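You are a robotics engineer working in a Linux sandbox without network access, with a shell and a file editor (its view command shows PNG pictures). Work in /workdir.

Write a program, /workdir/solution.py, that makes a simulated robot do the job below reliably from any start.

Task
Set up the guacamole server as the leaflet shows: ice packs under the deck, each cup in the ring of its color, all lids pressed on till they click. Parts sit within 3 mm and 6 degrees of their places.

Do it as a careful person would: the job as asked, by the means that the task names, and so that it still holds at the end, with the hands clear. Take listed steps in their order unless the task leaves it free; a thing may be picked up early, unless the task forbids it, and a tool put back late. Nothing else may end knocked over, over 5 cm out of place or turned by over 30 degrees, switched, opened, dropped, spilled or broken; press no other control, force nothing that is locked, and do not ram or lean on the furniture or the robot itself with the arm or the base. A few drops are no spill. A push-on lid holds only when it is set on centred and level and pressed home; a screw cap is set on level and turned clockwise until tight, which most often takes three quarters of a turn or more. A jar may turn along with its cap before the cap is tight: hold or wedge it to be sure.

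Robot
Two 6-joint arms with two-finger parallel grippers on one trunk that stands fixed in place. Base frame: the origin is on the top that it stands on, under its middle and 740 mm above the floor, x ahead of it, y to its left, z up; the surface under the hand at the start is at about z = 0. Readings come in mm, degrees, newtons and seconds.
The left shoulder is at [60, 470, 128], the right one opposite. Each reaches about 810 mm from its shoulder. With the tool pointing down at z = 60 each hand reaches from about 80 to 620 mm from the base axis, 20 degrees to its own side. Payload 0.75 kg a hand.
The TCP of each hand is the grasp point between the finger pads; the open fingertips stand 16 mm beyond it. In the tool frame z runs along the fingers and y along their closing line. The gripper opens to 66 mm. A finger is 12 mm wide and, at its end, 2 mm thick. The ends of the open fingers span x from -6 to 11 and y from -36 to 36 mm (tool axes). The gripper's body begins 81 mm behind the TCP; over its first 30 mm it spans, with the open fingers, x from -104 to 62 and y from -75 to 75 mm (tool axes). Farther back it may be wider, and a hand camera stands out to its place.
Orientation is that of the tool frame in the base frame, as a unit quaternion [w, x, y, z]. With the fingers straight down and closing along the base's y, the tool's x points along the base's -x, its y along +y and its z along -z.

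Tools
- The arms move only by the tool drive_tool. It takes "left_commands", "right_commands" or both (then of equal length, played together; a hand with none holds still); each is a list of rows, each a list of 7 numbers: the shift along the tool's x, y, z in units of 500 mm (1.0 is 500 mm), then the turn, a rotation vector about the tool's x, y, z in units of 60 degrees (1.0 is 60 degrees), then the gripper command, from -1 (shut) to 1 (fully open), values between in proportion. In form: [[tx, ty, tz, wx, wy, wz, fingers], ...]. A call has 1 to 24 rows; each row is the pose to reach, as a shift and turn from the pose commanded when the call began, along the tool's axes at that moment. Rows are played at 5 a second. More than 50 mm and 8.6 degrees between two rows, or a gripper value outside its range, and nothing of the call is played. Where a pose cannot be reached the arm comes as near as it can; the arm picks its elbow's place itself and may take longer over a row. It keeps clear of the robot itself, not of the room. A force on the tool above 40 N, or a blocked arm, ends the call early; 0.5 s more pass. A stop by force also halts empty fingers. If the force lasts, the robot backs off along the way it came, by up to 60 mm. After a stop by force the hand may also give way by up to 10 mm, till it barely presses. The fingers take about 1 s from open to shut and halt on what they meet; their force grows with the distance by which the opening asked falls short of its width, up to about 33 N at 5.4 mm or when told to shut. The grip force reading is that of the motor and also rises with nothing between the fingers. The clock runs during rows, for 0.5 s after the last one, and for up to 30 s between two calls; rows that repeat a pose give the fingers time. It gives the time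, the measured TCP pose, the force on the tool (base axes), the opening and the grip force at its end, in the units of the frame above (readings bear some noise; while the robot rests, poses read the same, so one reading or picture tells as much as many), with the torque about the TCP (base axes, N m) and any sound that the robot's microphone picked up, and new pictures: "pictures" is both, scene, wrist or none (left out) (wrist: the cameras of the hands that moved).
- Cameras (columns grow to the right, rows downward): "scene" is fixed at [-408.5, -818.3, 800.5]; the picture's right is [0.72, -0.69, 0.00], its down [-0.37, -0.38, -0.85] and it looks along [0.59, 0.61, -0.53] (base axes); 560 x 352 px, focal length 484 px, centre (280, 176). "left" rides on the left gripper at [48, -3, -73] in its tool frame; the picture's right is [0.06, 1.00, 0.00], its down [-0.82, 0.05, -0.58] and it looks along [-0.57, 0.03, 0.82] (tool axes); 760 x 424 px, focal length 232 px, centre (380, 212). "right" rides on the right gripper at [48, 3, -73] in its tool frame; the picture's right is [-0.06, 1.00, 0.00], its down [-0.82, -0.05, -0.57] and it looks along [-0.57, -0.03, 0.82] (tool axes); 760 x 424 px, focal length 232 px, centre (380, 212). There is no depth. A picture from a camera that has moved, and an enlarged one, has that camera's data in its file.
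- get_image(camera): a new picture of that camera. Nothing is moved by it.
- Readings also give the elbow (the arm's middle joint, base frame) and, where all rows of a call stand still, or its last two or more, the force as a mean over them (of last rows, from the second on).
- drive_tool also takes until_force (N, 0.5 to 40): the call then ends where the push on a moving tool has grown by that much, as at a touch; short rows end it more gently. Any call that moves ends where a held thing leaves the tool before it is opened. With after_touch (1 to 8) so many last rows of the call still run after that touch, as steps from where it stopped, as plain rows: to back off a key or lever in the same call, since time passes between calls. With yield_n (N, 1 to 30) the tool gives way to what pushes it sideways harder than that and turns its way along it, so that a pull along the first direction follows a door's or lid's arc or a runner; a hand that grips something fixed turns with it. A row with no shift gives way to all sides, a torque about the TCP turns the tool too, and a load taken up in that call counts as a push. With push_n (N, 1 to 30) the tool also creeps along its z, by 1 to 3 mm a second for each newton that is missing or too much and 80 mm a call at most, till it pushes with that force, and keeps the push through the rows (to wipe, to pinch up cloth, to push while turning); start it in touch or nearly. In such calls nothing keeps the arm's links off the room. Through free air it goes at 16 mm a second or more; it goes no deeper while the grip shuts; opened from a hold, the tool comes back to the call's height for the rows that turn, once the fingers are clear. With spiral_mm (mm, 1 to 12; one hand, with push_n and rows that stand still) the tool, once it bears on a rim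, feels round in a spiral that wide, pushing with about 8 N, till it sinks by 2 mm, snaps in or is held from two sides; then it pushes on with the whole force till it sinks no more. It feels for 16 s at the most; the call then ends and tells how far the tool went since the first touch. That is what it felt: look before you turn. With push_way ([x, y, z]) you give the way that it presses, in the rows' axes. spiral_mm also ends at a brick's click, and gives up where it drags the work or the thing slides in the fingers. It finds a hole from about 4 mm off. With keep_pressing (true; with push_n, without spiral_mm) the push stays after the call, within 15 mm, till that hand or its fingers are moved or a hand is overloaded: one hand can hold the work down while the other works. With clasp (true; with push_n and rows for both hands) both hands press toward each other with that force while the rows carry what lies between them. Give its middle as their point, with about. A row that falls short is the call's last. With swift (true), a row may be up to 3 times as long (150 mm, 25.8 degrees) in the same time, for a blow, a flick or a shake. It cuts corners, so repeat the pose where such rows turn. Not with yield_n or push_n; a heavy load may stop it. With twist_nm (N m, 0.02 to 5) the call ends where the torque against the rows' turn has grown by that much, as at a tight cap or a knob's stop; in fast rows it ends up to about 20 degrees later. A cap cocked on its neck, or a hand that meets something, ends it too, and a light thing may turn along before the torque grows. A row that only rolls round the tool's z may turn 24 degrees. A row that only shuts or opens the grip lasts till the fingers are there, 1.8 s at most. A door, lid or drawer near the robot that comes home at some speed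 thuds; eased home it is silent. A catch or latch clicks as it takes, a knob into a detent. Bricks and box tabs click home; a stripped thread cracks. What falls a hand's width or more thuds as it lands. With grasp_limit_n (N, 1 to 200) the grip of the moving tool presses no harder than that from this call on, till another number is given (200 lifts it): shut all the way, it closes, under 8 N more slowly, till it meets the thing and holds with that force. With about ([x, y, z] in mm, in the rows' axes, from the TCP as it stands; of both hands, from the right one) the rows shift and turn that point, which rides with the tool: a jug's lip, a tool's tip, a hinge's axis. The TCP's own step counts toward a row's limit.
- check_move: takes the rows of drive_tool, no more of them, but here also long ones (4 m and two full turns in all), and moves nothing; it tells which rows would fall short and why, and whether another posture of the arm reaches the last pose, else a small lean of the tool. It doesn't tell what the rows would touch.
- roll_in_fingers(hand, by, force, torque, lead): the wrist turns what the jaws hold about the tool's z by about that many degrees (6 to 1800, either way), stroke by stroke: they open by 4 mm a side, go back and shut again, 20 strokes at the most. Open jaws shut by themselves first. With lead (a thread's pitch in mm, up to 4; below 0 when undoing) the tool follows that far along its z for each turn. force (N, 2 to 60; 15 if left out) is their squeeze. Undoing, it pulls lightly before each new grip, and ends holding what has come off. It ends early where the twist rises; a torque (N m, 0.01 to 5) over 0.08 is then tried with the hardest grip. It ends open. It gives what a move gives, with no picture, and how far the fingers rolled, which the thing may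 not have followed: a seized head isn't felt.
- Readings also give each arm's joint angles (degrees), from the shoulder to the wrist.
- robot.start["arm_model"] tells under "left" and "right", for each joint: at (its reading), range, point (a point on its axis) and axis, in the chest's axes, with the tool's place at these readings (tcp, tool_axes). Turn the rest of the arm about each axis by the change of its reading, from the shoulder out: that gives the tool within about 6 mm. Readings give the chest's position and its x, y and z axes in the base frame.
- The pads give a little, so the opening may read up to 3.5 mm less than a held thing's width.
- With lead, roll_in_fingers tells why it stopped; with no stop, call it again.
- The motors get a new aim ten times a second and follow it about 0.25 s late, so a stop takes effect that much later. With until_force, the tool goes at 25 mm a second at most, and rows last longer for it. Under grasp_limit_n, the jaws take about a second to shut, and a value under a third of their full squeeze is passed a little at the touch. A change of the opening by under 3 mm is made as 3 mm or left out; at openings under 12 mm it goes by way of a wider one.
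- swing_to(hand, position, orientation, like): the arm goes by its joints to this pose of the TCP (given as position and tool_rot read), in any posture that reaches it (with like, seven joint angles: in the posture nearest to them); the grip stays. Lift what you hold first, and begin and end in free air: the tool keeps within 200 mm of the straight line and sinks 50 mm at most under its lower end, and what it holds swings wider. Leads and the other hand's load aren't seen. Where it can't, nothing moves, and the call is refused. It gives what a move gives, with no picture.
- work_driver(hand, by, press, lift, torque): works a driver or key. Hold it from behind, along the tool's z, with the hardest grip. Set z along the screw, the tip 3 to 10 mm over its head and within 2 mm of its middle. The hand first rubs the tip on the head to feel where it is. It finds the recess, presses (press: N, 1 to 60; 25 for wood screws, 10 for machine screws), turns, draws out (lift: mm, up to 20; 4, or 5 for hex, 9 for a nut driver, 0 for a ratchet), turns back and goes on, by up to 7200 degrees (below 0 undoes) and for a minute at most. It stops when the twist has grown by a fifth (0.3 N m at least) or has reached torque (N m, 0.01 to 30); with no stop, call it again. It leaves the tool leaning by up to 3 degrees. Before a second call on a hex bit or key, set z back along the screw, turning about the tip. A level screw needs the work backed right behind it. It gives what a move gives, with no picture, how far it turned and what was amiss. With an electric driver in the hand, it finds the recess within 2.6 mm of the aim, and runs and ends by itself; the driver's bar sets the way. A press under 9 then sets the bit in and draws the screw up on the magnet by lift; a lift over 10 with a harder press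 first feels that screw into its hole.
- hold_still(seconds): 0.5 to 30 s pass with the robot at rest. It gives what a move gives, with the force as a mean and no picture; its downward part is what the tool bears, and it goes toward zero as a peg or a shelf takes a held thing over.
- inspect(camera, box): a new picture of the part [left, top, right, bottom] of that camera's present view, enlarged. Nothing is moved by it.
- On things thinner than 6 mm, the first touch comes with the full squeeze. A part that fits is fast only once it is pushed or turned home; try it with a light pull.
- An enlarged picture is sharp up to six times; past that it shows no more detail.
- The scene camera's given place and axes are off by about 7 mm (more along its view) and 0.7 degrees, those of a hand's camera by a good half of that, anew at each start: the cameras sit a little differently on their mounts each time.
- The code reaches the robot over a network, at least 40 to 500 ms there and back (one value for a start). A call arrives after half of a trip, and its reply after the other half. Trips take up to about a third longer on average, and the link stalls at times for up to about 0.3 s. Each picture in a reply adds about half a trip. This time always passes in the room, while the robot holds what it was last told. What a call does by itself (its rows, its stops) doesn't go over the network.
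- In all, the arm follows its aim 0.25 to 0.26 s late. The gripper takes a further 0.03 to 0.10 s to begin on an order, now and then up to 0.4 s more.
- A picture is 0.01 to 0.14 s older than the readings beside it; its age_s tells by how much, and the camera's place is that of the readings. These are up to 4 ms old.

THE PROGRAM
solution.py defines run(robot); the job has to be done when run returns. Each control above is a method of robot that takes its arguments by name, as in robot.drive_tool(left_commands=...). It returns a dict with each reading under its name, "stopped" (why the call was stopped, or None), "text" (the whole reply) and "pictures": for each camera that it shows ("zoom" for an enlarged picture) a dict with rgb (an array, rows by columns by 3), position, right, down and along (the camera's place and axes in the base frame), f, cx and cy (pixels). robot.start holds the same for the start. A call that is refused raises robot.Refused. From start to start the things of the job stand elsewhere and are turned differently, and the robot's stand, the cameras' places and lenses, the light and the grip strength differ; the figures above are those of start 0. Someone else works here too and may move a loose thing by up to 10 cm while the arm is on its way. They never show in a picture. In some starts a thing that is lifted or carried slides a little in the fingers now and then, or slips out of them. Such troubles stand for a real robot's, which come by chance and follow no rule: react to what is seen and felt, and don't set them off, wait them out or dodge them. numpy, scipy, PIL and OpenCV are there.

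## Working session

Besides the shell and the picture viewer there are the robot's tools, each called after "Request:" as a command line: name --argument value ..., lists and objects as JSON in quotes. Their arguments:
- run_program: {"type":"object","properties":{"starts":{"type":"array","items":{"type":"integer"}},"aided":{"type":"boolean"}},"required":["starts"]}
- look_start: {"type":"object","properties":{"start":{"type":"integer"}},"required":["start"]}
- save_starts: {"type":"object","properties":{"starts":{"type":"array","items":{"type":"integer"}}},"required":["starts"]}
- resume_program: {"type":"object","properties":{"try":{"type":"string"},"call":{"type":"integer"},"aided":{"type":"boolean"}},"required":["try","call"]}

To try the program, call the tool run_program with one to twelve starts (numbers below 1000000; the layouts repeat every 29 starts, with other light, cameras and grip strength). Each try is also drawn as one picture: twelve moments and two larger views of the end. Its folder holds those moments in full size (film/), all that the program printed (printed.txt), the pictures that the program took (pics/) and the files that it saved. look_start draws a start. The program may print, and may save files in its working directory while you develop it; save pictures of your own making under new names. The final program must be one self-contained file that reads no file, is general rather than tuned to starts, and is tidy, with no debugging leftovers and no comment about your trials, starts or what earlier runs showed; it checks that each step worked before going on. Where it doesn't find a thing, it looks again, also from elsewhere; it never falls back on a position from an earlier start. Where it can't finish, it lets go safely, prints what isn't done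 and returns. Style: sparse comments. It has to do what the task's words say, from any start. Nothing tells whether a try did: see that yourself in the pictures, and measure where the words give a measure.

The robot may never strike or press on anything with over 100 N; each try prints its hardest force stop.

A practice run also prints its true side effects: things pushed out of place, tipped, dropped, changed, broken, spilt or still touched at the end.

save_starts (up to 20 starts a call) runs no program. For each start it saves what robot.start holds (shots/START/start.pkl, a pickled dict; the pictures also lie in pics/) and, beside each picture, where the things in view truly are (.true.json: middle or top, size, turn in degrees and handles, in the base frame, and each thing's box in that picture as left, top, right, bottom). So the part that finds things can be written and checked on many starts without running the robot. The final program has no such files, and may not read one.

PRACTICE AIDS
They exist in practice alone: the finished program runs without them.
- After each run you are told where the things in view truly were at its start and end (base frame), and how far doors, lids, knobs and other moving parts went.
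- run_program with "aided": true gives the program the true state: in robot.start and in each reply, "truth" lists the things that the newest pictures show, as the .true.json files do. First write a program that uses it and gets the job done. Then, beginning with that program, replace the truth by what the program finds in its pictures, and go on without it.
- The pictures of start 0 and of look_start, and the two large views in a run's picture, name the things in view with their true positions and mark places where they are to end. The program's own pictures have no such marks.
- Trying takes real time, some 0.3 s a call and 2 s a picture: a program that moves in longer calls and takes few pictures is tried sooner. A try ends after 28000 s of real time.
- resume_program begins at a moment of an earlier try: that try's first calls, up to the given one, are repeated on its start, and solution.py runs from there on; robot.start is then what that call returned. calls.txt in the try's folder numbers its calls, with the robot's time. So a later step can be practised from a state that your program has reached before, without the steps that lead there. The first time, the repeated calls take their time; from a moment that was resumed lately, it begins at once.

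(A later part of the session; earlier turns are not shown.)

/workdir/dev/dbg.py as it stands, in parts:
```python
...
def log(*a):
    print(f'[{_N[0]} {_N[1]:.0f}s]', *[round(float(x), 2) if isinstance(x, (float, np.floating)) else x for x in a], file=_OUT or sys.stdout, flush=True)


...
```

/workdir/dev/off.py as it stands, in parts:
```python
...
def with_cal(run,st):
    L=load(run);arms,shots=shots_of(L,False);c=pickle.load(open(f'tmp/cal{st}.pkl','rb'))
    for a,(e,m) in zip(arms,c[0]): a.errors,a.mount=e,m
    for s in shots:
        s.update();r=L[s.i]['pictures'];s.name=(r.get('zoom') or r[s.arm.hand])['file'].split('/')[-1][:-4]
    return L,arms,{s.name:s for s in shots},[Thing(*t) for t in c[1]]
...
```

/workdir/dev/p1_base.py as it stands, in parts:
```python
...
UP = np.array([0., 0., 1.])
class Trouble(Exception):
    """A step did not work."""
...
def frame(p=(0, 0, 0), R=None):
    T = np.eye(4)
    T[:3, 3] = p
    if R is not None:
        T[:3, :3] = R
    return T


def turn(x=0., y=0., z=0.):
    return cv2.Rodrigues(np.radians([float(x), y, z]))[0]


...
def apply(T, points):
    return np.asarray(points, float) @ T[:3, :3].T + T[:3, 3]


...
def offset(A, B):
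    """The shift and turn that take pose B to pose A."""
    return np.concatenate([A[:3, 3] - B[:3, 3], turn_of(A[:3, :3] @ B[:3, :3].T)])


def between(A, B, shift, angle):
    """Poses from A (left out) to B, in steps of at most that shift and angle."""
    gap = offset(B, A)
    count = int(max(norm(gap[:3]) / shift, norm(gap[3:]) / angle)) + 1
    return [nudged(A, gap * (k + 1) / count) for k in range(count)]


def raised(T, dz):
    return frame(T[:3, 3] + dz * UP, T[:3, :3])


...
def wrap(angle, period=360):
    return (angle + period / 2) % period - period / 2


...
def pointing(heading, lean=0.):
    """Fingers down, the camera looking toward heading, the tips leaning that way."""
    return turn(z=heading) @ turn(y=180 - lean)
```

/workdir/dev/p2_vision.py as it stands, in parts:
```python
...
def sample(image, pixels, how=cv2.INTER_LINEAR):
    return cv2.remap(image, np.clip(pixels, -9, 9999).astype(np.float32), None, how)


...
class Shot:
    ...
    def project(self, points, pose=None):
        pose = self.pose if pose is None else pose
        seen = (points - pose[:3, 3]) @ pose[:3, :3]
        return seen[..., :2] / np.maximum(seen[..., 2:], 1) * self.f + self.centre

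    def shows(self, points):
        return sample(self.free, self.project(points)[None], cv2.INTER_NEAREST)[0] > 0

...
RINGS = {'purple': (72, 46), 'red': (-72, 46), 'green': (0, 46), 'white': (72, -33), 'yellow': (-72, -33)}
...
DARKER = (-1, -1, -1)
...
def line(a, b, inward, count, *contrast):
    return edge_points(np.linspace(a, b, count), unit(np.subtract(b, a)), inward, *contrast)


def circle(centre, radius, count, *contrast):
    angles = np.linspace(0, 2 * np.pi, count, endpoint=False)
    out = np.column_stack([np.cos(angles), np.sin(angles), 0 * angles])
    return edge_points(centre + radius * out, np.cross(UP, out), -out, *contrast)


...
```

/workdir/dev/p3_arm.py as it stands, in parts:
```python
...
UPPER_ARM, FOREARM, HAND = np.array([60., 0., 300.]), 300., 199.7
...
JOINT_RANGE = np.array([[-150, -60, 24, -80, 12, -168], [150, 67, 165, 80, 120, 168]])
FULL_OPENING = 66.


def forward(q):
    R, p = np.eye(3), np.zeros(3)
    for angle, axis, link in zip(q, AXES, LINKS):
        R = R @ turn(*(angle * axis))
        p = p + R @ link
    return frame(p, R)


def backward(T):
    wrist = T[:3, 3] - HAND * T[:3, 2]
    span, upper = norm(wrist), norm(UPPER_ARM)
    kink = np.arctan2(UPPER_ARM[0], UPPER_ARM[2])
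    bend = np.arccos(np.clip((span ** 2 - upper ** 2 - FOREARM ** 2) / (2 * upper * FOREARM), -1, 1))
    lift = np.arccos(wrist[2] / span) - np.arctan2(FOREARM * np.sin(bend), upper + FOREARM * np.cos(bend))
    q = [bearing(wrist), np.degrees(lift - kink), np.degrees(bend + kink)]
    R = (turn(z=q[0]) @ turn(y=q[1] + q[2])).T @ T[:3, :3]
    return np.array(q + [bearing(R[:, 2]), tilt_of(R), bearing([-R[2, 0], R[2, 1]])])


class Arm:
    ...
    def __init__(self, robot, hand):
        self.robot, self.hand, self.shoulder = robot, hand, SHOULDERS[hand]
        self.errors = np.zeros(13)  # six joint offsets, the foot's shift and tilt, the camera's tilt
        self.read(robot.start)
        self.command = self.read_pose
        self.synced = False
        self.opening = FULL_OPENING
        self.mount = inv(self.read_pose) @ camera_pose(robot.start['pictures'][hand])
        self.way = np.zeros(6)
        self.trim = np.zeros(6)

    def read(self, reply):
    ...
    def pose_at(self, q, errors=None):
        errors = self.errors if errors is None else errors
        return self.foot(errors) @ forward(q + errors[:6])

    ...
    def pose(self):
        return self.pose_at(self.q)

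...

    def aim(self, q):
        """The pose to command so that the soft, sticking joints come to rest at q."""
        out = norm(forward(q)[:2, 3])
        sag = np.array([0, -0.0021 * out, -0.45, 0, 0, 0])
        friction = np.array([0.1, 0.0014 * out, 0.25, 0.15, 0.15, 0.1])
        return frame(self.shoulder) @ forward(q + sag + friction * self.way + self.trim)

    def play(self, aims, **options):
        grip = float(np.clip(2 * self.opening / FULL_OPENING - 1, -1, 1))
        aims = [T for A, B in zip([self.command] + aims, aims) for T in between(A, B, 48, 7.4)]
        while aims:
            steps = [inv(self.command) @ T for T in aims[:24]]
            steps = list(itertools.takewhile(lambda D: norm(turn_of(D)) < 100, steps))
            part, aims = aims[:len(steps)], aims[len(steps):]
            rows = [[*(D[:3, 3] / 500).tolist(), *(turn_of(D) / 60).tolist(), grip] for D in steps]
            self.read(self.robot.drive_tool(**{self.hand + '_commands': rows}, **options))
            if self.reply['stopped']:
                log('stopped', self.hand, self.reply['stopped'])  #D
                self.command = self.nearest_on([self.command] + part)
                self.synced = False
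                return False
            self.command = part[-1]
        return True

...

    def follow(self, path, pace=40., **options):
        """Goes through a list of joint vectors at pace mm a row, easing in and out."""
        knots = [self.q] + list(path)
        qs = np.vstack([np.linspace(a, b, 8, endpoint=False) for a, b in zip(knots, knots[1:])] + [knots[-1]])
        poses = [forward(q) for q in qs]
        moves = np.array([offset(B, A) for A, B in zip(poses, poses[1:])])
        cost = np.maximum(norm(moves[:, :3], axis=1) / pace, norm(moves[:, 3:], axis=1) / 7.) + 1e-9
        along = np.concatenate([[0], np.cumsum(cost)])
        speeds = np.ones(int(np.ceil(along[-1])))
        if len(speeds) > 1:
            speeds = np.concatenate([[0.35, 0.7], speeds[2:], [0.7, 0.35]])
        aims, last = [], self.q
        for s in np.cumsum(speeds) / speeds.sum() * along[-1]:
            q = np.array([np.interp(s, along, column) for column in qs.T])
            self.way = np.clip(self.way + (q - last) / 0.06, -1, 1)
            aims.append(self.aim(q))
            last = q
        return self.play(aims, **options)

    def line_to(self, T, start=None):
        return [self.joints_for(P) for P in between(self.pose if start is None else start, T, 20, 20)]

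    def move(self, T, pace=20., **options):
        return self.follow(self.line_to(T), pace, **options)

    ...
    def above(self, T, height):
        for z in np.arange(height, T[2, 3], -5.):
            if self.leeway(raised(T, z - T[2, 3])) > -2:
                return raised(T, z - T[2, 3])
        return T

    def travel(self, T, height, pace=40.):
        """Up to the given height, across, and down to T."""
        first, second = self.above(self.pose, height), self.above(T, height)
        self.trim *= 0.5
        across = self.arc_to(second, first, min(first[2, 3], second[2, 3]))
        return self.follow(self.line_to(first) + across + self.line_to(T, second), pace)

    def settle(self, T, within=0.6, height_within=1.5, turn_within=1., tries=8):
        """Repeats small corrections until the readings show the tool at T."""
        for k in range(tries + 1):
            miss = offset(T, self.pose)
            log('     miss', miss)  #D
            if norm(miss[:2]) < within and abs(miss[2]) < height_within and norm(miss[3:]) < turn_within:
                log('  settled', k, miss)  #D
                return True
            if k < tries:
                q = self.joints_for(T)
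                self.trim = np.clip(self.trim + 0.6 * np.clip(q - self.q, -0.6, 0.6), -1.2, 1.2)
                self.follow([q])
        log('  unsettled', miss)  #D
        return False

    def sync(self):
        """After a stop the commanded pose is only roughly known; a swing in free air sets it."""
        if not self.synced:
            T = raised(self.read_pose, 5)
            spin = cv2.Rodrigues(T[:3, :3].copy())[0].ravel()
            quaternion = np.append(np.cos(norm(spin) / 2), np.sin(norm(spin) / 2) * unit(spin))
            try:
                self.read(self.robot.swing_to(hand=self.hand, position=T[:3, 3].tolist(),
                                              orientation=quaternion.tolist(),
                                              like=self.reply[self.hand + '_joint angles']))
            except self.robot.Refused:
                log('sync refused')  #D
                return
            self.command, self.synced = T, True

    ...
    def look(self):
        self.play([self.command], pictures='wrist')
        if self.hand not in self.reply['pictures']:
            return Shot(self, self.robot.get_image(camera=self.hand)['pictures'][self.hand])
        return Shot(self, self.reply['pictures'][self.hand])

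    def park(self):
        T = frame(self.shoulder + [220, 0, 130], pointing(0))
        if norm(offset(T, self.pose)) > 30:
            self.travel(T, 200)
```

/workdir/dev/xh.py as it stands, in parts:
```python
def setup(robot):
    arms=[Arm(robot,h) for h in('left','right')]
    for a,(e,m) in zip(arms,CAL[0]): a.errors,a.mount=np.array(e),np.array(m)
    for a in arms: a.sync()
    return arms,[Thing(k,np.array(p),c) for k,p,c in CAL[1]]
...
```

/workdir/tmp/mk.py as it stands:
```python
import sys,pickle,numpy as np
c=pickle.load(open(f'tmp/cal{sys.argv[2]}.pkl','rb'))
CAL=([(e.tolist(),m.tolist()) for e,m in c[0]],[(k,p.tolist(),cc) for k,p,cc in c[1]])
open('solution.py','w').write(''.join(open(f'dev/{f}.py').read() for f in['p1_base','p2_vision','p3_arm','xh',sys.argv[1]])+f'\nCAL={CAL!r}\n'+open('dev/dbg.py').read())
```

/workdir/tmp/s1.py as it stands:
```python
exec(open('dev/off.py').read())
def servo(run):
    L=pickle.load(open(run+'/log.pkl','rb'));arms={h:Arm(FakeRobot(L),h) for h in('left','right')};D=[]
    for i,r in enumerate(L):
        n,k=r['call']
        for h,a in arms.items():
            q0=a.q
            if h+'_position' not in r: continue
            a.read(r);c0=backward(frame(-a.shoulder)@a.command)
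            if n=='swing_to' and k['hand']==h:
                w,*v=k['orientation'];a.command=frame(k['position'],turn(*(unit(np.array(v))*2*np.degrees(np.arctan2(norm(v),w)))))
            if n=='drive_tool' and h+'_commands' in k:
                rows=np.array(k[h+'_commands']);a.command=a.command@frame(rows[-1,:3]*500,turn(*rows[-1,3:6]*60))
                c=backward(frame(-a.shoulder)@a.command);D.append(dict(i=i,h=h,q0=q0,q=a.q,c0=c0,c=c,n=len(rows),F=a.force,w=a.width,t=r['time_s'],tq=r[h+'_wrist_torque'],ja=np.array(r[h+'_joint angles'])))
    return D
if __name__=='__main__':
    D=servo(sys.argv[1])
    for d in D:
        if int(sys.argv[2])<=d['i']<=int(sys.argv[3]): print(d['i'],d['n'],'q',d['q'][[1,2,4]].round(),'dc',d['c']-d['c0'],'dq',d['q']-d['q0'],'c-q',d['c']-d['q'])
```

```bash
cd /workdir && cat > tmp/s4.py <<'E'
__name__='x';exec(open('tmp/s1.py').read())
def jac(q): T=forward(q);return np.array([offset(forward(q+.01*e),T) for e in np.eye(6)]).T*100
D=servo('runs/014_start1')
np.set_printoptions(precision=4)
def feats(q):
    T=forward(q);u=turn(z=q[0])[:,0];el=(turn(y=q[1])@UPPER_ARM)[0];fa=300*np.sin(np.radians(q[1]+q[2]));hd=T[:3,2]@u*200
    return np.array([el,fa,hd])
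for h in('left','right'):
    E=[d for d in D if d['h']==h]
    tau=np.array([np.degrees(jac(d['q'])[:3]).T@d['F']/1000+jac(d['q'])[3:].T@d['tq'] for d in E]);F=np.array([feats(d['q']) for d in E])
    sg=np.array([-1,1,1,-1,1,-1]) if h=='left' else 1
    e=np.array([d['c']-(d['ja']*sg+[0,-.1,.13,0,-.06,0]) for d in E])
    for j in range(6):
        A=np.c_[-e[:,j],F,np.ones(len(E))];x=np.linalg.lstsq(A,tau[:,j],rcond=None)[0];print(h,j,'k Nm/deg',x[0].round(2),'sag',x[1:]/x[0],'res deg',(np.std(A@x-tau[:,j])/x[0]).round(3))
print('friction')
for run in sorted(glob.glob('runs/010*'))+['runs/014_start1']:
  D=[d for d in servo(run) if d['n']>3 and d['w']>60 and d['F'][2]<8];out=[]
  for j in range(6):
    E=[d for d in D if abs(d['c'][j]-d['c0'][j])>1];F=np.array([feats(d['q']) for d in E])
    e=np.array([d['c'][j]-d['q'][j] for d in E]);s=np.array([np.sign(d['q'][j]-d['q0'][j]) for d in E])
    out+=[np.median(e[s>0]),np.median(e[s<0])]
  print(run[-8:],np.array(out).round(2))
E
python tmp/s4.py
```

```text
Traceback (most recent call last):
  File "/workdir/tmp/s4.py", line 12, in <module>
    e=np.array([d['c']-(d['ja']*sg+[0,-.1,.13,0,-.06,0]) for d in E])
                        ~~~~~~~^~~
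ValueError: operands could not be broadcast together with shapes (7,) (6,) 
```

```bash
cd /workdir && sed -i "s/ja=np.array(r\[h+'_joint angles'\])/ja=np.delete(r[h+'_joint angles'],2)/" tmp/s1.py && python tmp/s4.py 2>/dev/null
```

```text
left 0 k Nm/deg 0.79 sag [ 0.0002  0.0014  0.0147 -0.2832] res deg 0.332
left 1 k Nm/deg 1.6 sag [-0.0054  0.0033 -0.2838 -3.8827] res deg 1.045
left 2 k Nm/deg 2.7 sag [-0.0013 -0.0014 -0.1239 -1.2015] res deg 0.611
left 3 k Nm/deg 0.21 sag [ 0.0016 -0.0043 -0.0707  0.0993] res deg 0.623
left 4 k Nm/deg -0.53 sag [-0.0027  0.021   0.0287 -4.4077] res deg -2.559
left 5 k Nm/deg 0.05 sag [ 0.0005 -0.0077 -0.0218  1.8018] res deg 0.646
right 0 k Nm/deg 0.86 sag [ 0.0005  0.001   0.0003 -0.2787] res deg 0.355
right 1 k Nm/deg 3.25 sag [-0.0029 -0.0023  0.0007  0.0917] res deg 0.631
right 2 k Nm/deg 3.38 sag [-0.0005 -0.0014 -0.0001 -0.2514] res deg 0.544
right 3 k Nm/deg 0.23 sag [-0.0001  0.0019 -0.0005 -0.5682] res deg 0.551
right 4 k Nm/deg -0.71 sag [-0.0051  0.0078  0.0055 -1.2372] res deg -1.808
right 5 k Nm/deg 0.02 sag [ 0.007  -0.0305 -0.      8.0125] res deg 2.732
friction
0_start1 [ 0.13 -0.17 -0.38 -1.06 -0.07 -0.62  0.22 -0.19  0.1  -0.16  0.2  -0.08]
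_start12 [ 0.15 -0.2  -0.24 -1.2  -0.   -0.76  0.17 -0.17  0.21 -0.21  0.19 -0.25]
_start15 [ 0.16 -0.21 -0.25 -1.36  0.04 -0.89  0.26 -0.35  0.3  -0.2   0.17 -0.34]
_start17 [ 0.11 -0.21 -0.24 -1.26 -0.   -0.86  0.15 -0.29  0.26 -0.16  0.22 -0.27]
_start23 [ 0.16 -0.12 -0.24 -1.02 -0.12 -0.68  0.15 -0.24  0.2  -0.01  0.27 -0.25]
_start26 [ 0.11 -0.1  -0.27 -1.2  -0.03 -0.75  0.2  -0.27  0.27 -0.08  0.31 -0.18]
_start27 [ 0.1  -0.06 -0.23 -1.24 -0.03 -0.89  0.14 -0.19  0.16 -0.22  0.2  -0.26]
_start28 [ 0.12 -0.07 -0.29 -1.26 -0.12 -0.8   0.16 -0.29  0.26 -0.08  0.31 -0.22]
0_start6 [ 0.15 -0.2  -0.13 -1.27  0.16 -1.11  0.17 -0.14  0.17 -0.11  0.32 -0.35]
0_start9 [ 0.17 -0.1  -0.31 -1.29  0.09 -0.78  0.24 -0.26  0.15 -0.23  0.24 -0.23]
4_start1 [ 0.22  0.03 -0.15 -1.15 -0.06 -0.71   nan -0.13  0.48 -0.18  0.35 -0.11]
```

```bash
cd /workdir && python - <<'E'
s=open('dev/p3_arm.py').read()
a=s.index("    def aim(self, q):");b=s.index("    def play(")
s=s[:a]+'''    def aim(self, q, push):
        """The pose to command so that the soft, sticking joints rest at q and press down with push newtons."""
        out = norm(forward(q)[:2, 3])
        sag = np.array([0, -0.0021 * out, -0.4, 0, 0, 0])
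        friction = np.array([0.12, 0.0013 * out, 0.35, 0.17, 0.17, 0.2])
        give = -push * np.degrees(joint_rates(q, 16 * UP)[2]) / 1000 / STIFFNESS if push else 0
        return frame(self.shoulder) @ forward(q + sag + friction * self.way + give)

'''+s[b:]
a=s.index("    def follow(");b=s.index("    def line_to(")
s=s[:a]+'''    def follow(self, path, pace=40., **options):
        """Goes through a list of joint vectors at pace mm a row, easing in and out."""
        knots = [self.aimed] + [q + self.trim for q in path]
        qs = np.vstack([np.linspace(a, b, 8, endpoint=False) for a, b in zip(knots, knots[1:])] + [knots[-1]])
        poses = [forward(q) for q in qs]
        moves = np.array([offset(B, A) for A, B in zip(poses, poses[1:])])
        cost = np.maximum(norm(moves[:, :3], axis=1) / pace, norm(moves[:, 3:], axis=1) / 6.5) + 1e-9
        along = np.concatenate([[0], np.cumsum(cost)])
        speeds = np.ones(int(np.ceil(along[-1])))
        if len(speeds) > 2:
            speeds = np.concatenate([[0.35, 0.7], speeds[2:], [0.7, 0.35]])
        aims = []
        for s in np.cumsum(speeds) / speeds.sum() * along[-1]:
            q = np.array([np.interp(s, along, column) for column in qs.T])
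            self.way = np.clip(self.way * [0.5, 1, 1, 1, 1, 1] + (q - self.aimed) / 0.06, -1, 1)
            aims.append(self.aim(q, 0))
            self.aimed = q
        self.goal = self.pose_at(path[-1])
        return self.play(aims, **options)

    def press(self, forces):
        return self.play([self.aim(self.aimed, force) for force in forces])

'''+s[b:]
s=s.replace("between(self.pose if start is None else start, T, 20, 20)","between(self.goal if start is None else start, T, 20, 20)")
s=s.replace("first, second = self.above(self.pose, height)","first, second = self.above(self.goal, height)")
s=s.replace("        self.trim *= 0.5\n","        self.trim = np.zeros(6)\n")
a=s.index("    def settle(");b=s.index("    def sync(")
s=s[:a]+'''    def lower(self, T, point, heights):
        """Steps down toward T and returns how far the point (tool axes) is beside its line.

        The big joints never reverse on the way; the light wrist joints take out what is amiss.
        """
        for height in heights:
            if not self.move(raised(T, height), 4):
                raise Trouble('the hand met something')
            miss = offset(self.goal @ frame(point), self.pose @ frame(point))
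            rates = joint_rates(self.q, point)
            means = np.column_stack([np.linalg.pinv(rates)[:, 2], np.eye(6)[:, 3:]])
            change = means @ np.linalg.solve((rates @ means)[[0, 1, 2, 5]], miss[[0, 1, 2, 5]] * [.7, .7, .5, .6])
            self.trim = np.clip(self.trim + change, -2, 2)
            log('     miss', height, miss)  #D
        return miss

'''+s[b:]
s=s.replace("""                self.synced = False
                return False""","""                self.synced, self.goal, self.aimed = False, self.pose, self.q
                return False""")
s=s.replace("""            self.command, self.synced = T, True""","""            self.command, self.synced, self.goal, self.aimed = T, True, self.pose, self.q""")
s=s.replace("""        self.command = self.read_pose
""","""        self.command, self.goal, self.aimed = self.read_pose, self.pose, self.q
""")
s=s.replace("FULL_OPENING = 66.\n","STIFFNESS = np.array([0.75, 4.6, 4., 0.18, 0.65, 0.18])  # N m per degree\nFULL_OPENING = 66.\n")
s=s.replace('''def backward(T):''','''def joint_rates(q, point):
    return np.array([offset(forward(q + e) @ frame(point), forward(q) @ frame(point)) for e in 0.01 * np.eye(6)]).T * 100


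def backward(T):''')
open('dev/p3_arm.py','w').write(s)
E
cat > dev/x4.py <<'E'
def run(robot):
    (L,R),things=setup(robot);rng=np.random.default_rng(1);M=[]
    for a,b in((R,L),(L,R)):
        b.park()
        for k in range(10):
            r=rng.uniform(250,660);an=rng.uniform(45,65)*(1 if a is R else -1);p=a.shoulder+turn(z=an)@[r,0,0];p[2]=110
            T=frame(p,pointing(an,np.clip((r-540)/3.5,0,35)));a.travel(raised(T,45),160)
            m=[a.lower(T,20*UP,[h]) for h in(30,22,16,12,8,4,0)];m=np.array(m);m[:,:2]=m[:,:2]@turn(z=an)[:2,:2]
            a.look();log('R',round(r),m[:,0].round(1),m[:,1].round(1),m[:,2].round(1),m[-1,3:].round(1),offset(T,a.pose)[:3].round(1));M.append(m)
    log('R rms\n',np.sqrt(np.mean(np.array(M)**2,0)).T)
E
python tmp/mk.py x4 1
```

```text
(no output)
```

Request:
run_program --starts '[1]' --aided true

```text
start 1: the program ran to its end; ended at 219 s after 184 calls; force stops 0; side effects: none; picture: runs/016_start1/film.png
truly, at the start (base frame, mm): ice tub middle [310.0, 39.0, 25.0], turned -89.0 degrees; ice pack middle [508.0, 390.0, 10.0], turned 146.0 degrees; ice pack middle [454.0, 216.0, 10.0], turned -3.0 degrees; cup deck middle [257.0, 319.0, 18.0], turned 130.0 degrees; green cup middle [465.0, 78.0, 23.0], turned -112.0 degrees; red cup middle [469.0, -149.0, 23.0], turned -3.0 degrees; purple cup middle [335.0, -283.0, 23.0], turned -99.0 degrees; yellow cup middle [299.0, -158.0, 23.0], turned 25.0 degrees; white cup middle [185.0, -234.0, 23.0], turned -13.0 degrees; cup lid middle [127.0, -73.0, 11.0], turned -78.0 degrees; cup lid middle [523.0, -385.0, 11.0], turned 38.0 degrees; cup lid middle [64.0, -209.0, 11.0], turned 49.0 degrees; cup lid middle [479.0, -20.0, 11.0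], turned -80.0 degrees; cup lid middle [488.0, -252.0, 11.0], turned -48.0 degrees; guacamole server leaflet middle [641.0, 47.0, 133.0], turned -89.0 degrees; pit collar middle [342.0, -443.0, 12.0], turned -90.0 degrees
truly, at the end (base frame, mm): ice tub middle [310.0, 39.0, 25.0], turned -89.0 degrees; ice pack middle [508.0, 390.0, 10.0], turned 146.0 degrees; ice pack middle [454.0, 216.0, 10.0], turned -3.0 degrees; cup deck middle [257.0, 319.0, 18.0], turned 130.0 degrees; green cup middle [465.0, 78.0, 23.0], turned -112.0 degrees; red cup middle [469.0, -149.0, 23.0], turned -3.0 degrees; purple cup middle [335.0, -283.0, 23.0], turned -99.0 degrees; yellow cup middle [299.0, -158.0, 23.0], turned 25.0 degrees; white cup middle [185.0, -234.0, 23.0], turned -13.0 degrees; cup lid middle [127.0, -73.0, 11.0], turned -78.0 degrees; cup lid middle [523.0, -385.0, 11.0], turned 38.0 degrees; cup lid middle [64.0, -209.0, 11.0], turned 49.0 degrees; cup lid middle [479.0, -20.0, 11.0], turned -80.0 degrees; cup lid middle [488.0, -252.0, 11.0], turned -48.0 degrees; tall glass middle [342.0, -530.0, 45.0], turned -90.0 degrees; pit collar middle [254.0, -443.0, 12.0], turned -90.0 degrees
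```

```bash
cd /workdir && grep -v 'miss\| settled' runs/016_start1/log.txt | cut -c1-220
```

```text
[12 16s] R 460 [-0.2  1.   0.3  0.1  0.1  0.   0.3] [ 0.9  0.6 -0.6  0.2  0.3  0.3 -0.1] [-0.9  0.3  0.6  0.1  0.4 -1.2 -0.6] [-0.1 -0.   0.1] [ 0.3  0.3 -0.4]
[21 26s] R 309 [-0.2  0.   0.5  0.6  0.4 -0.3  0.2] [ 0.3 -0.2  1.3  0.4 -1.2 -0.5 -0.4] [-1.1 -0.5  0.1 -0.3  0.9  0.1 -0.7] [-0.2 -0.1  0.1] [ 0.4  0.2 -0.5]
[30 37s] R 378 [ 0.6  0.5  0.1  0.2 -0.3  0.3 -0.1] [-0.4  0.3  0.5  0.2  0.4  0.  -0.4] [-0.5 -0.9 -0.8 -0.7  0.5  0.2  0.9] [-0.3  0.1 -0.2] [ 0.6 -0.4  1.6]
[39 47s] R 589 [ 0.5  0.7 -0.4 -0.2  0.1  0.4  0.3] [ 1.2  0.4 -0.8 -0.6  0.1  0.2  0.7] [ 1.1  1.1 -2.3  2.6 -1.2  2.7 -0.7] [0.  0.1 0.1] [-0.3  0.6 -0.5]
[48 58s] R 475 [ 0.6  0.8 -0.5 -0.3  0.4  0.1 -0.8] [ 0.2 -0.3  0.3 -0.3  0.1  0.6  0.3] [-1.4 -0.5 -0.   0.4 -0.1  1.8  0.6] [-0.2  0.2  0.2] [-0.3 -0.7  0.9]
[57 68s] R 559 [-0.1  0.5 -0.3  0.4 -0.   0.6  0.2] [-0.7 -0.8  0.1  0.1  0.2  0.1  0.1] [ 3.6  0.3  0.6 -0.3 -4.6  3.8 -0.1] [0.1 0.2 0.1] [ 0.1  0.2 -0.3]
[66 78s] R 385 [-0.2  0.4 -0.  -0.7  0.5  0.1  0.4] [ 0.4  0.6  0.1 -0.1 -0.1 -0.3 -0.1] [-0.2  0.  -0.6  0.3 -0.6  0.3 -0.7] [-0.3 -0.1 -0.1] [ 0.2  0.4 -0.5]
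[75 88s] R 374 [ 0.9  0.5 -0.4 -0.5  0.2 -0.2  0.2] [ 0.1 -0.1  0.5 -0.3 -0.4  0.1  0.1] [ 1.3 -0.9 -0.8 -0.2  0.3 -0.3 -0.3] [-0.2  0.3 -0.2] [ 0.1  0.3 -0.2]
[84 99s] R 305 [-0.1  0.   0.5  0.2  0.3  0.1 -0.7] [ 0.9 -0.2 -0.2  0.2  0.4  0.1  0.1] [-0.8 -0.  -0.3  0.1 -0.5 -0.   0. ] [-0.4  0.1 -0. ] [-0.3 -0.2  0.2]
[93 109s] R 333 [ 0.2  0.1 -1.1  0.5 -0.1  0.  -0.3] [ 1.3 -0.6 -0.6 -0.2  0.5 -0.6  0.1] [-1.2  0.2  0.1  0.4 -0.1 -0.3  0.6] [ 0.3 -0.1  0.2] [-0.2 -0.1  0.7]
[103 124s] R 558 [-0.6  0.2  0.5 -0.   0.3 -0.1 -0.4] [ 0.8  1.   0.7 -0.8  0.3  0.2  0.2] [ 2.  -0.6 -0.   1.4  1.2  0.3 -3.6] [-0.2  0.2  0. ] [-0.   0.4 -3.7]
[112 134s] R 449 [ 0.3 -0.1  0.1  0.1 -0.3 -0.2 -0.1] [-0.5  0.8 -0.7  0.5  0.1 -0.  -1.3] [-0.4  0.3 -0.3 -0.1  1.5 -0.6 -0.8] [-0.2  0.1 -0.4] [-1.2 -0.5 -0.4]
[121 145s] R 644 [ 1.  -0.2 -0.1  0.4 -0.4  0.3 -0.2] [-0.3  0.3  0.3 -0.9 -0.2  1.9  0.2] [ 1.3 -3.7  0.4 -1.3  0.4 -0.1  0.5] [0.2 0.1 0.1] [ 0.1 -0.1  1.1]
[130 156s] R 472 [ 0.2  0.  -0.1  0.   0.5 -0.6 -0.4] [-1.8  0.1  0.3 -0.1  0.   0.1  0. ] [ 0.3 -0.4 -0.3 -0.6 -0.7 -0.9  0.6] [ 0.1 -0.1 -0.1] [-0.1  0.3  0.9]
[139 167s] R 316 [-0.4  0.3  0.3  0.3  0.3 -0.3 -0.3] [-1.7  0.5  0.5  0.3 -0.3 -0.5  1.3] [-1.   0.1 -0.1 -0.5 -0.2  0.2  0.1] [ 0.4 -0.1 -0. ] [1.1 0.7 0.3]
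[148 178s] R 462 [-0.   0.5 -0.5 -0.8  1.1  0.5  0. ] [ 0.1  0.1  0.1 -0.   0.2 -0.2 -0.3] [-0.1  0.2 -1.  -1.5  1.5  0.9 -0.2] [-0.2  0.1  0.2] [-0.2  0.3  0.4]
[157 188s] R 506 [ 1.   0.3 -0.6  0.7 -0.  -0.8 -0.3] [-0.4 -0.3  1.  -0.7  0.3  0.8 -0.5] [ 0.9  0.1  0.   1.4 -0.7 -0.2 -1.5] [-0.   0.1 -0.2] [-0.4 -0.1 -1.3]
[166 197s] R 501 [ 0.6 -0.1 -0.4  0.1  0.  -0.6  0.4] [ 2.2 -0.3 -0.5  0.5 -0.9  0.3  0.3] [ 1.9 -0.6 -1.2  1.5  0.9 -1.3 -0.7] [-0.2 -0.   0.1] [ 0.6 -0.5  0.4]
[175 208s] R 266 [-0.  -0.3  0.4 -0.4 -0.3 -0.3  1.1] [ 0.   0.   0.1 -0.5 -0.3 -0.4  0.5] [-1.8  0.6  0.3 -0.5 -0.7 -0.3  0.2] [ 0.2 -0.1  0. ] [ 1.1 -0.8  0.4]
[184 219s] R 438 [ 0.2 -0.6  1.  -0.3 -0.2  0.6 -0.3] [-0.5 -0.7 -0.1 -0.2  0.1  0.1 -0.1] [-0.6 -0.7 -0.4 -0.1  0.8  0.3 -0.1] [0.2 0.  0. ] [-0.2  0.1  0.2]
[184 219s] R rms
 [[0.51 0.45 0.48 0.41 0.38 0.39 0.43]
 [0.94 0.49 0.57 0.44 0.42 0.56 0.51]
 [1.36 0.98 0.74 0.97 1.29 1.24 1.02]
 [0.22 0.22 0.24 0.22 0.21 0.2  0.22]
 [0.13 0.18 0.18 0.15 0.18 0.15 0.12]
 [0.23 0.22 0.16 0.15 0.24 0.19 0.14]]
[184 219s] cpu 1.94
```

```bash
cd /workdir && cat > tmp/c1.py <<'E'
exec(open('dev/off.py').read())
import collections
C=collections.defaultdict(list)
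for st in (1,6,9,12,15,17,23,26,27,28):
    L,arms,S,things=with_cal(f'runs/010_start{st}',st);W={}
    for s in S.values():
        px=s.image[s.free>0][::5];v=px.min(1);w=np.median(px[v>np.percentile(v,60)],0);W.setdefault(s.arm.hand,[]).append(w)
        w0=W[s.arm.hand][0];hsv=cv2.cvtColor(s.image/(w0/w0.mean()*w.mean()),cv2.COLOR_RGB2HSV)
        def add(n,t,P):
            P=apply(t.pose,P);P=P[s.shows(P)&(norm(P[:,:2]-s.pose[:2,3],axis=1)<300)]
            if len(P): C[n].append(sample(hsv,s.project(P)[None],0)[0])
        ring=lambda c,r:circle(c,r,24,DARKER)[:,0]
        for t in things:
            if t.kind=='cup': add(t.colour+' rim',t,ring((0,0,46),26));add(t.colour+' fill',t,ring((0,0,44),12))
            if t.kind=='lid': add('knob',t,ring((0,0,21),3));add('lid',t,ring((0,0,7),24));add('table',t,ring((0,0,5),42))
            if t.kind=='pack': add('pack',t,ring((0,0,20),22)*[1,2.5,1])
            if t.kind=='tub': add('tub',t,ring((0,0,50),70))
            if t.kind=='deck':
                add('handle',t,ring((0,-33,35),2))
                for c in RINGS: add(c+' ring',t,ring((*RINGS[c],12),29));add('deck',t,ring((*RINGS[c],12),36))
    print(st,[(np.round(w[0]),np.round(np.std([x/x.mean() for x in w],0),3),np.ptp(np.mean(w,1)).round()) for w in W.values()])
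for n in sorted(C):
    a=np.vstack(C[n]);m=np.degrees(np.angle(np.exp(1j*np.radians(a[:,0])).mean()))%360;a[:,0]=m+wrap(a[:,0]-m);print(n.ljust(12),*np.percentile(a,[3,15,50,85,97],0).T)
E
python tmp/c1.py
```

```text
1 [(array([182., 195., 192.], dtype=float32), array([0., 0., 0.], dtype=float32), 29.0), (array([180., 170., 155.], dtype=float32), array([0., 0., 0.], dtype=float32), 23.0)]
6 [(array([191., 183., 171.], dtype=float32), array([0., 0., 0.], dtype=float32), 23.0), (array([191., 185., 179.], dtype=float32), array([0., 0., 0.], dtype=float32), 40.0)]
9 [(array([194., 192., 183.], dtype=float32), array([0., 0., 0.], dtype=float32), 54.0), (array([194., 183., 169.], dtype=float32), array([0., 0., 0.], dtype=float32), 35.0)]
12 [(array([209., 199., 186.], dtype=float32), array([0., 0., 0.], dtype=float32), 32.0), (array([202., 190., 178.], dtype=float32), array([0., 0., 0.], dtype=float32), 38.0)]
15 [(array([205., 200., 199.], dtype=float32), array([0.01, 0.  , 0.01], dtype=float32), 51.0), (array([183., 175., 166.], dtype=float32), array([0., 0., 0.], dtype=float32), 30.0)]
17 [(array([244., 217., 193.], dtype=float32), array([0.01, 0.  , 0.  ], dtype=float32), 22.0), (array([206., 191., 168.], dtype=float32), array([0., 0., 0.], dtype=float32), 24.0)]
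23 [(array([223., 208., 193.], dtype=float32), array([0.01, 0.  , 0.01], dtype=float32), 34.0), (array([216., 207., 195.], dtype=float32), array([0.01, 0.  , 0.01], dtype=float32), 58.0)]
26 [(array([201., 205., 200.], dtype=float32), array([0., 0., 0.], dtype=float32), 25.0), (array([184., 187., 182.], dtype=float32), array([0., 0., 0.], dtype=float32), 27.0)]
27 [(array([191., 162., 139.], dtype=float32), array([0., 0., 0.], dtype=float32), 34.0), (array([178., 172., 164.], dtype=float32), array([0., 0., 0.], dtype=float32), 42.0)]
28 [(array([189., 180., 178.], dtype=float32), array([0., 0., 0.], dtype=float32), 39.0), (array([198., 190., 177.], dtype=float32), array([0., 0., 0.], dtype=float32), 46.0)]
deck         [121.77 198.08 252.21 395.32 412.89] [0.01 0.02 0.04 0.06 0.12] [0.37 0.42 0.48 0.55 0.76]
green fill   [72.95 74.01 75.25 76.76 77.98] [0.39 0.47 0.54 0.59 0.62] [0.52 0.61 0.7  0.79 0.85]
green rim    [ 89.98 101.95 111.6  119.63 124.84] [0.16 0.29 0.38 0.44 0.59] [0.24 0.4  0.56 0.66 0.75]
green ring   [119.86 121.86 125.37 127.19 128.76] [0.27 0.3  0.33 0.35 0.37] [0.55 0.63 0.69 0.76 0.8 ]
handle       [41.33 43.66 47.17 53.38 72.57] [0.06 0.07 0.09 0.1  0.1 ] [0.95 0.99 1.08 1.16 1.21]
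knob         [39.34 41.69 44.9  51.85 83.16] [0.05 0.07 0.09 0.11 0.12] [0.9  0.99 1.07 1.13 1.18]
lid          [ 98.76 150.02 183.29 201.39 213.2 ] [0.01 0.01 0.02 0.03 0.05] [0.69 0.76 0.83 0.89 0.96]
pack         [210.16 210.74 211.53 212.47 213.29] [0.48 0.5  0.53 0.55 0.56] [0.68 0.76 0.85 0.94 0.99]
purple fill  [309.14 315.1  320.91 324.46 326.47] [0.13 0.16 0.25 0.4  0.48] [0.43 0.52 0.65 0.8  0.9 ]
purple rim   [270.87 273.92 277.6  282.03 287.18] [0.17 0.23 0.32 0.38 0.43] [0.33 0.42 0.56 0.66 0.76]
purple ring  [269.19 270.56 271.95 274.28 275.96] [0.29 0.31 0.34 0.37 0.39] [0.56 0.62 0.7  0.78 0.81]
red fill     [3.41 4.38 5.27 6.23 7.14] [0.51 0.58 0.68 0.73 0.76] [0.56 0.61 0.69 0.78 0.87]
red rim      [2.19 3.45 4.44 5.31 6.07] [0.34 0.5  0.62 0.68 0.77] [0.46 0.54 0.69 0.81 0.88]
red ring     [2.13 2.88 3.68 4.72 5.34] [0.43 0.49 0.54 0.58 0.61] [0.69 0.76 0.86 0.92 0.98]
table        [ 25.92  66.6  201.19 231.66 331.04] [0.   0.   0.01 0.02 0.04] [0.72 0.86 0.96 1.04 1.11]
tub          [14.64 16.   17.46 18.64 19.75] [0.29 0.34 0.41 0.51 0.62] [0.28 0.39 0.53 0.68 0.75]
white fill   [41.93 43.76 45.53 47.42 50.77] [0.11 0.13 0.15 0.18 0.21] [0.66 0.76 0.88 0.97 1.05]
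white rim    [ 33.95  42.16  48.98 131.3  204.89] [0.01 0.02 0.04 0.07 0.1 ] [0.68 0.83 1.   1.11 1.17]
white ring   [-55.5   37.47  58.37 148.72 188.66] [0.01 0.02 0.03 0.04 0.05] [0.95 1.03 1.11 1.19 1.28]
yellow fill  [40.35 41.26 42.69 44.03 45.  ] [0.61 0.68 0.74 0.79 0.84] [0.64 0.72 0.83 0.93 1.01]
yellow rim   [41.6  42.64 44.09 45.51 46.31] [0.36 0.54 0.67 0.84 0.92] [0.47 0.58 0.85 1.   1.07]
yellow ring  [43.76 44.3  45.07 46.02 48.13] [0.53 0.56 0.61 0.64 0.68] [0.88 0.95 1.05 1.13 1.2 ]
```

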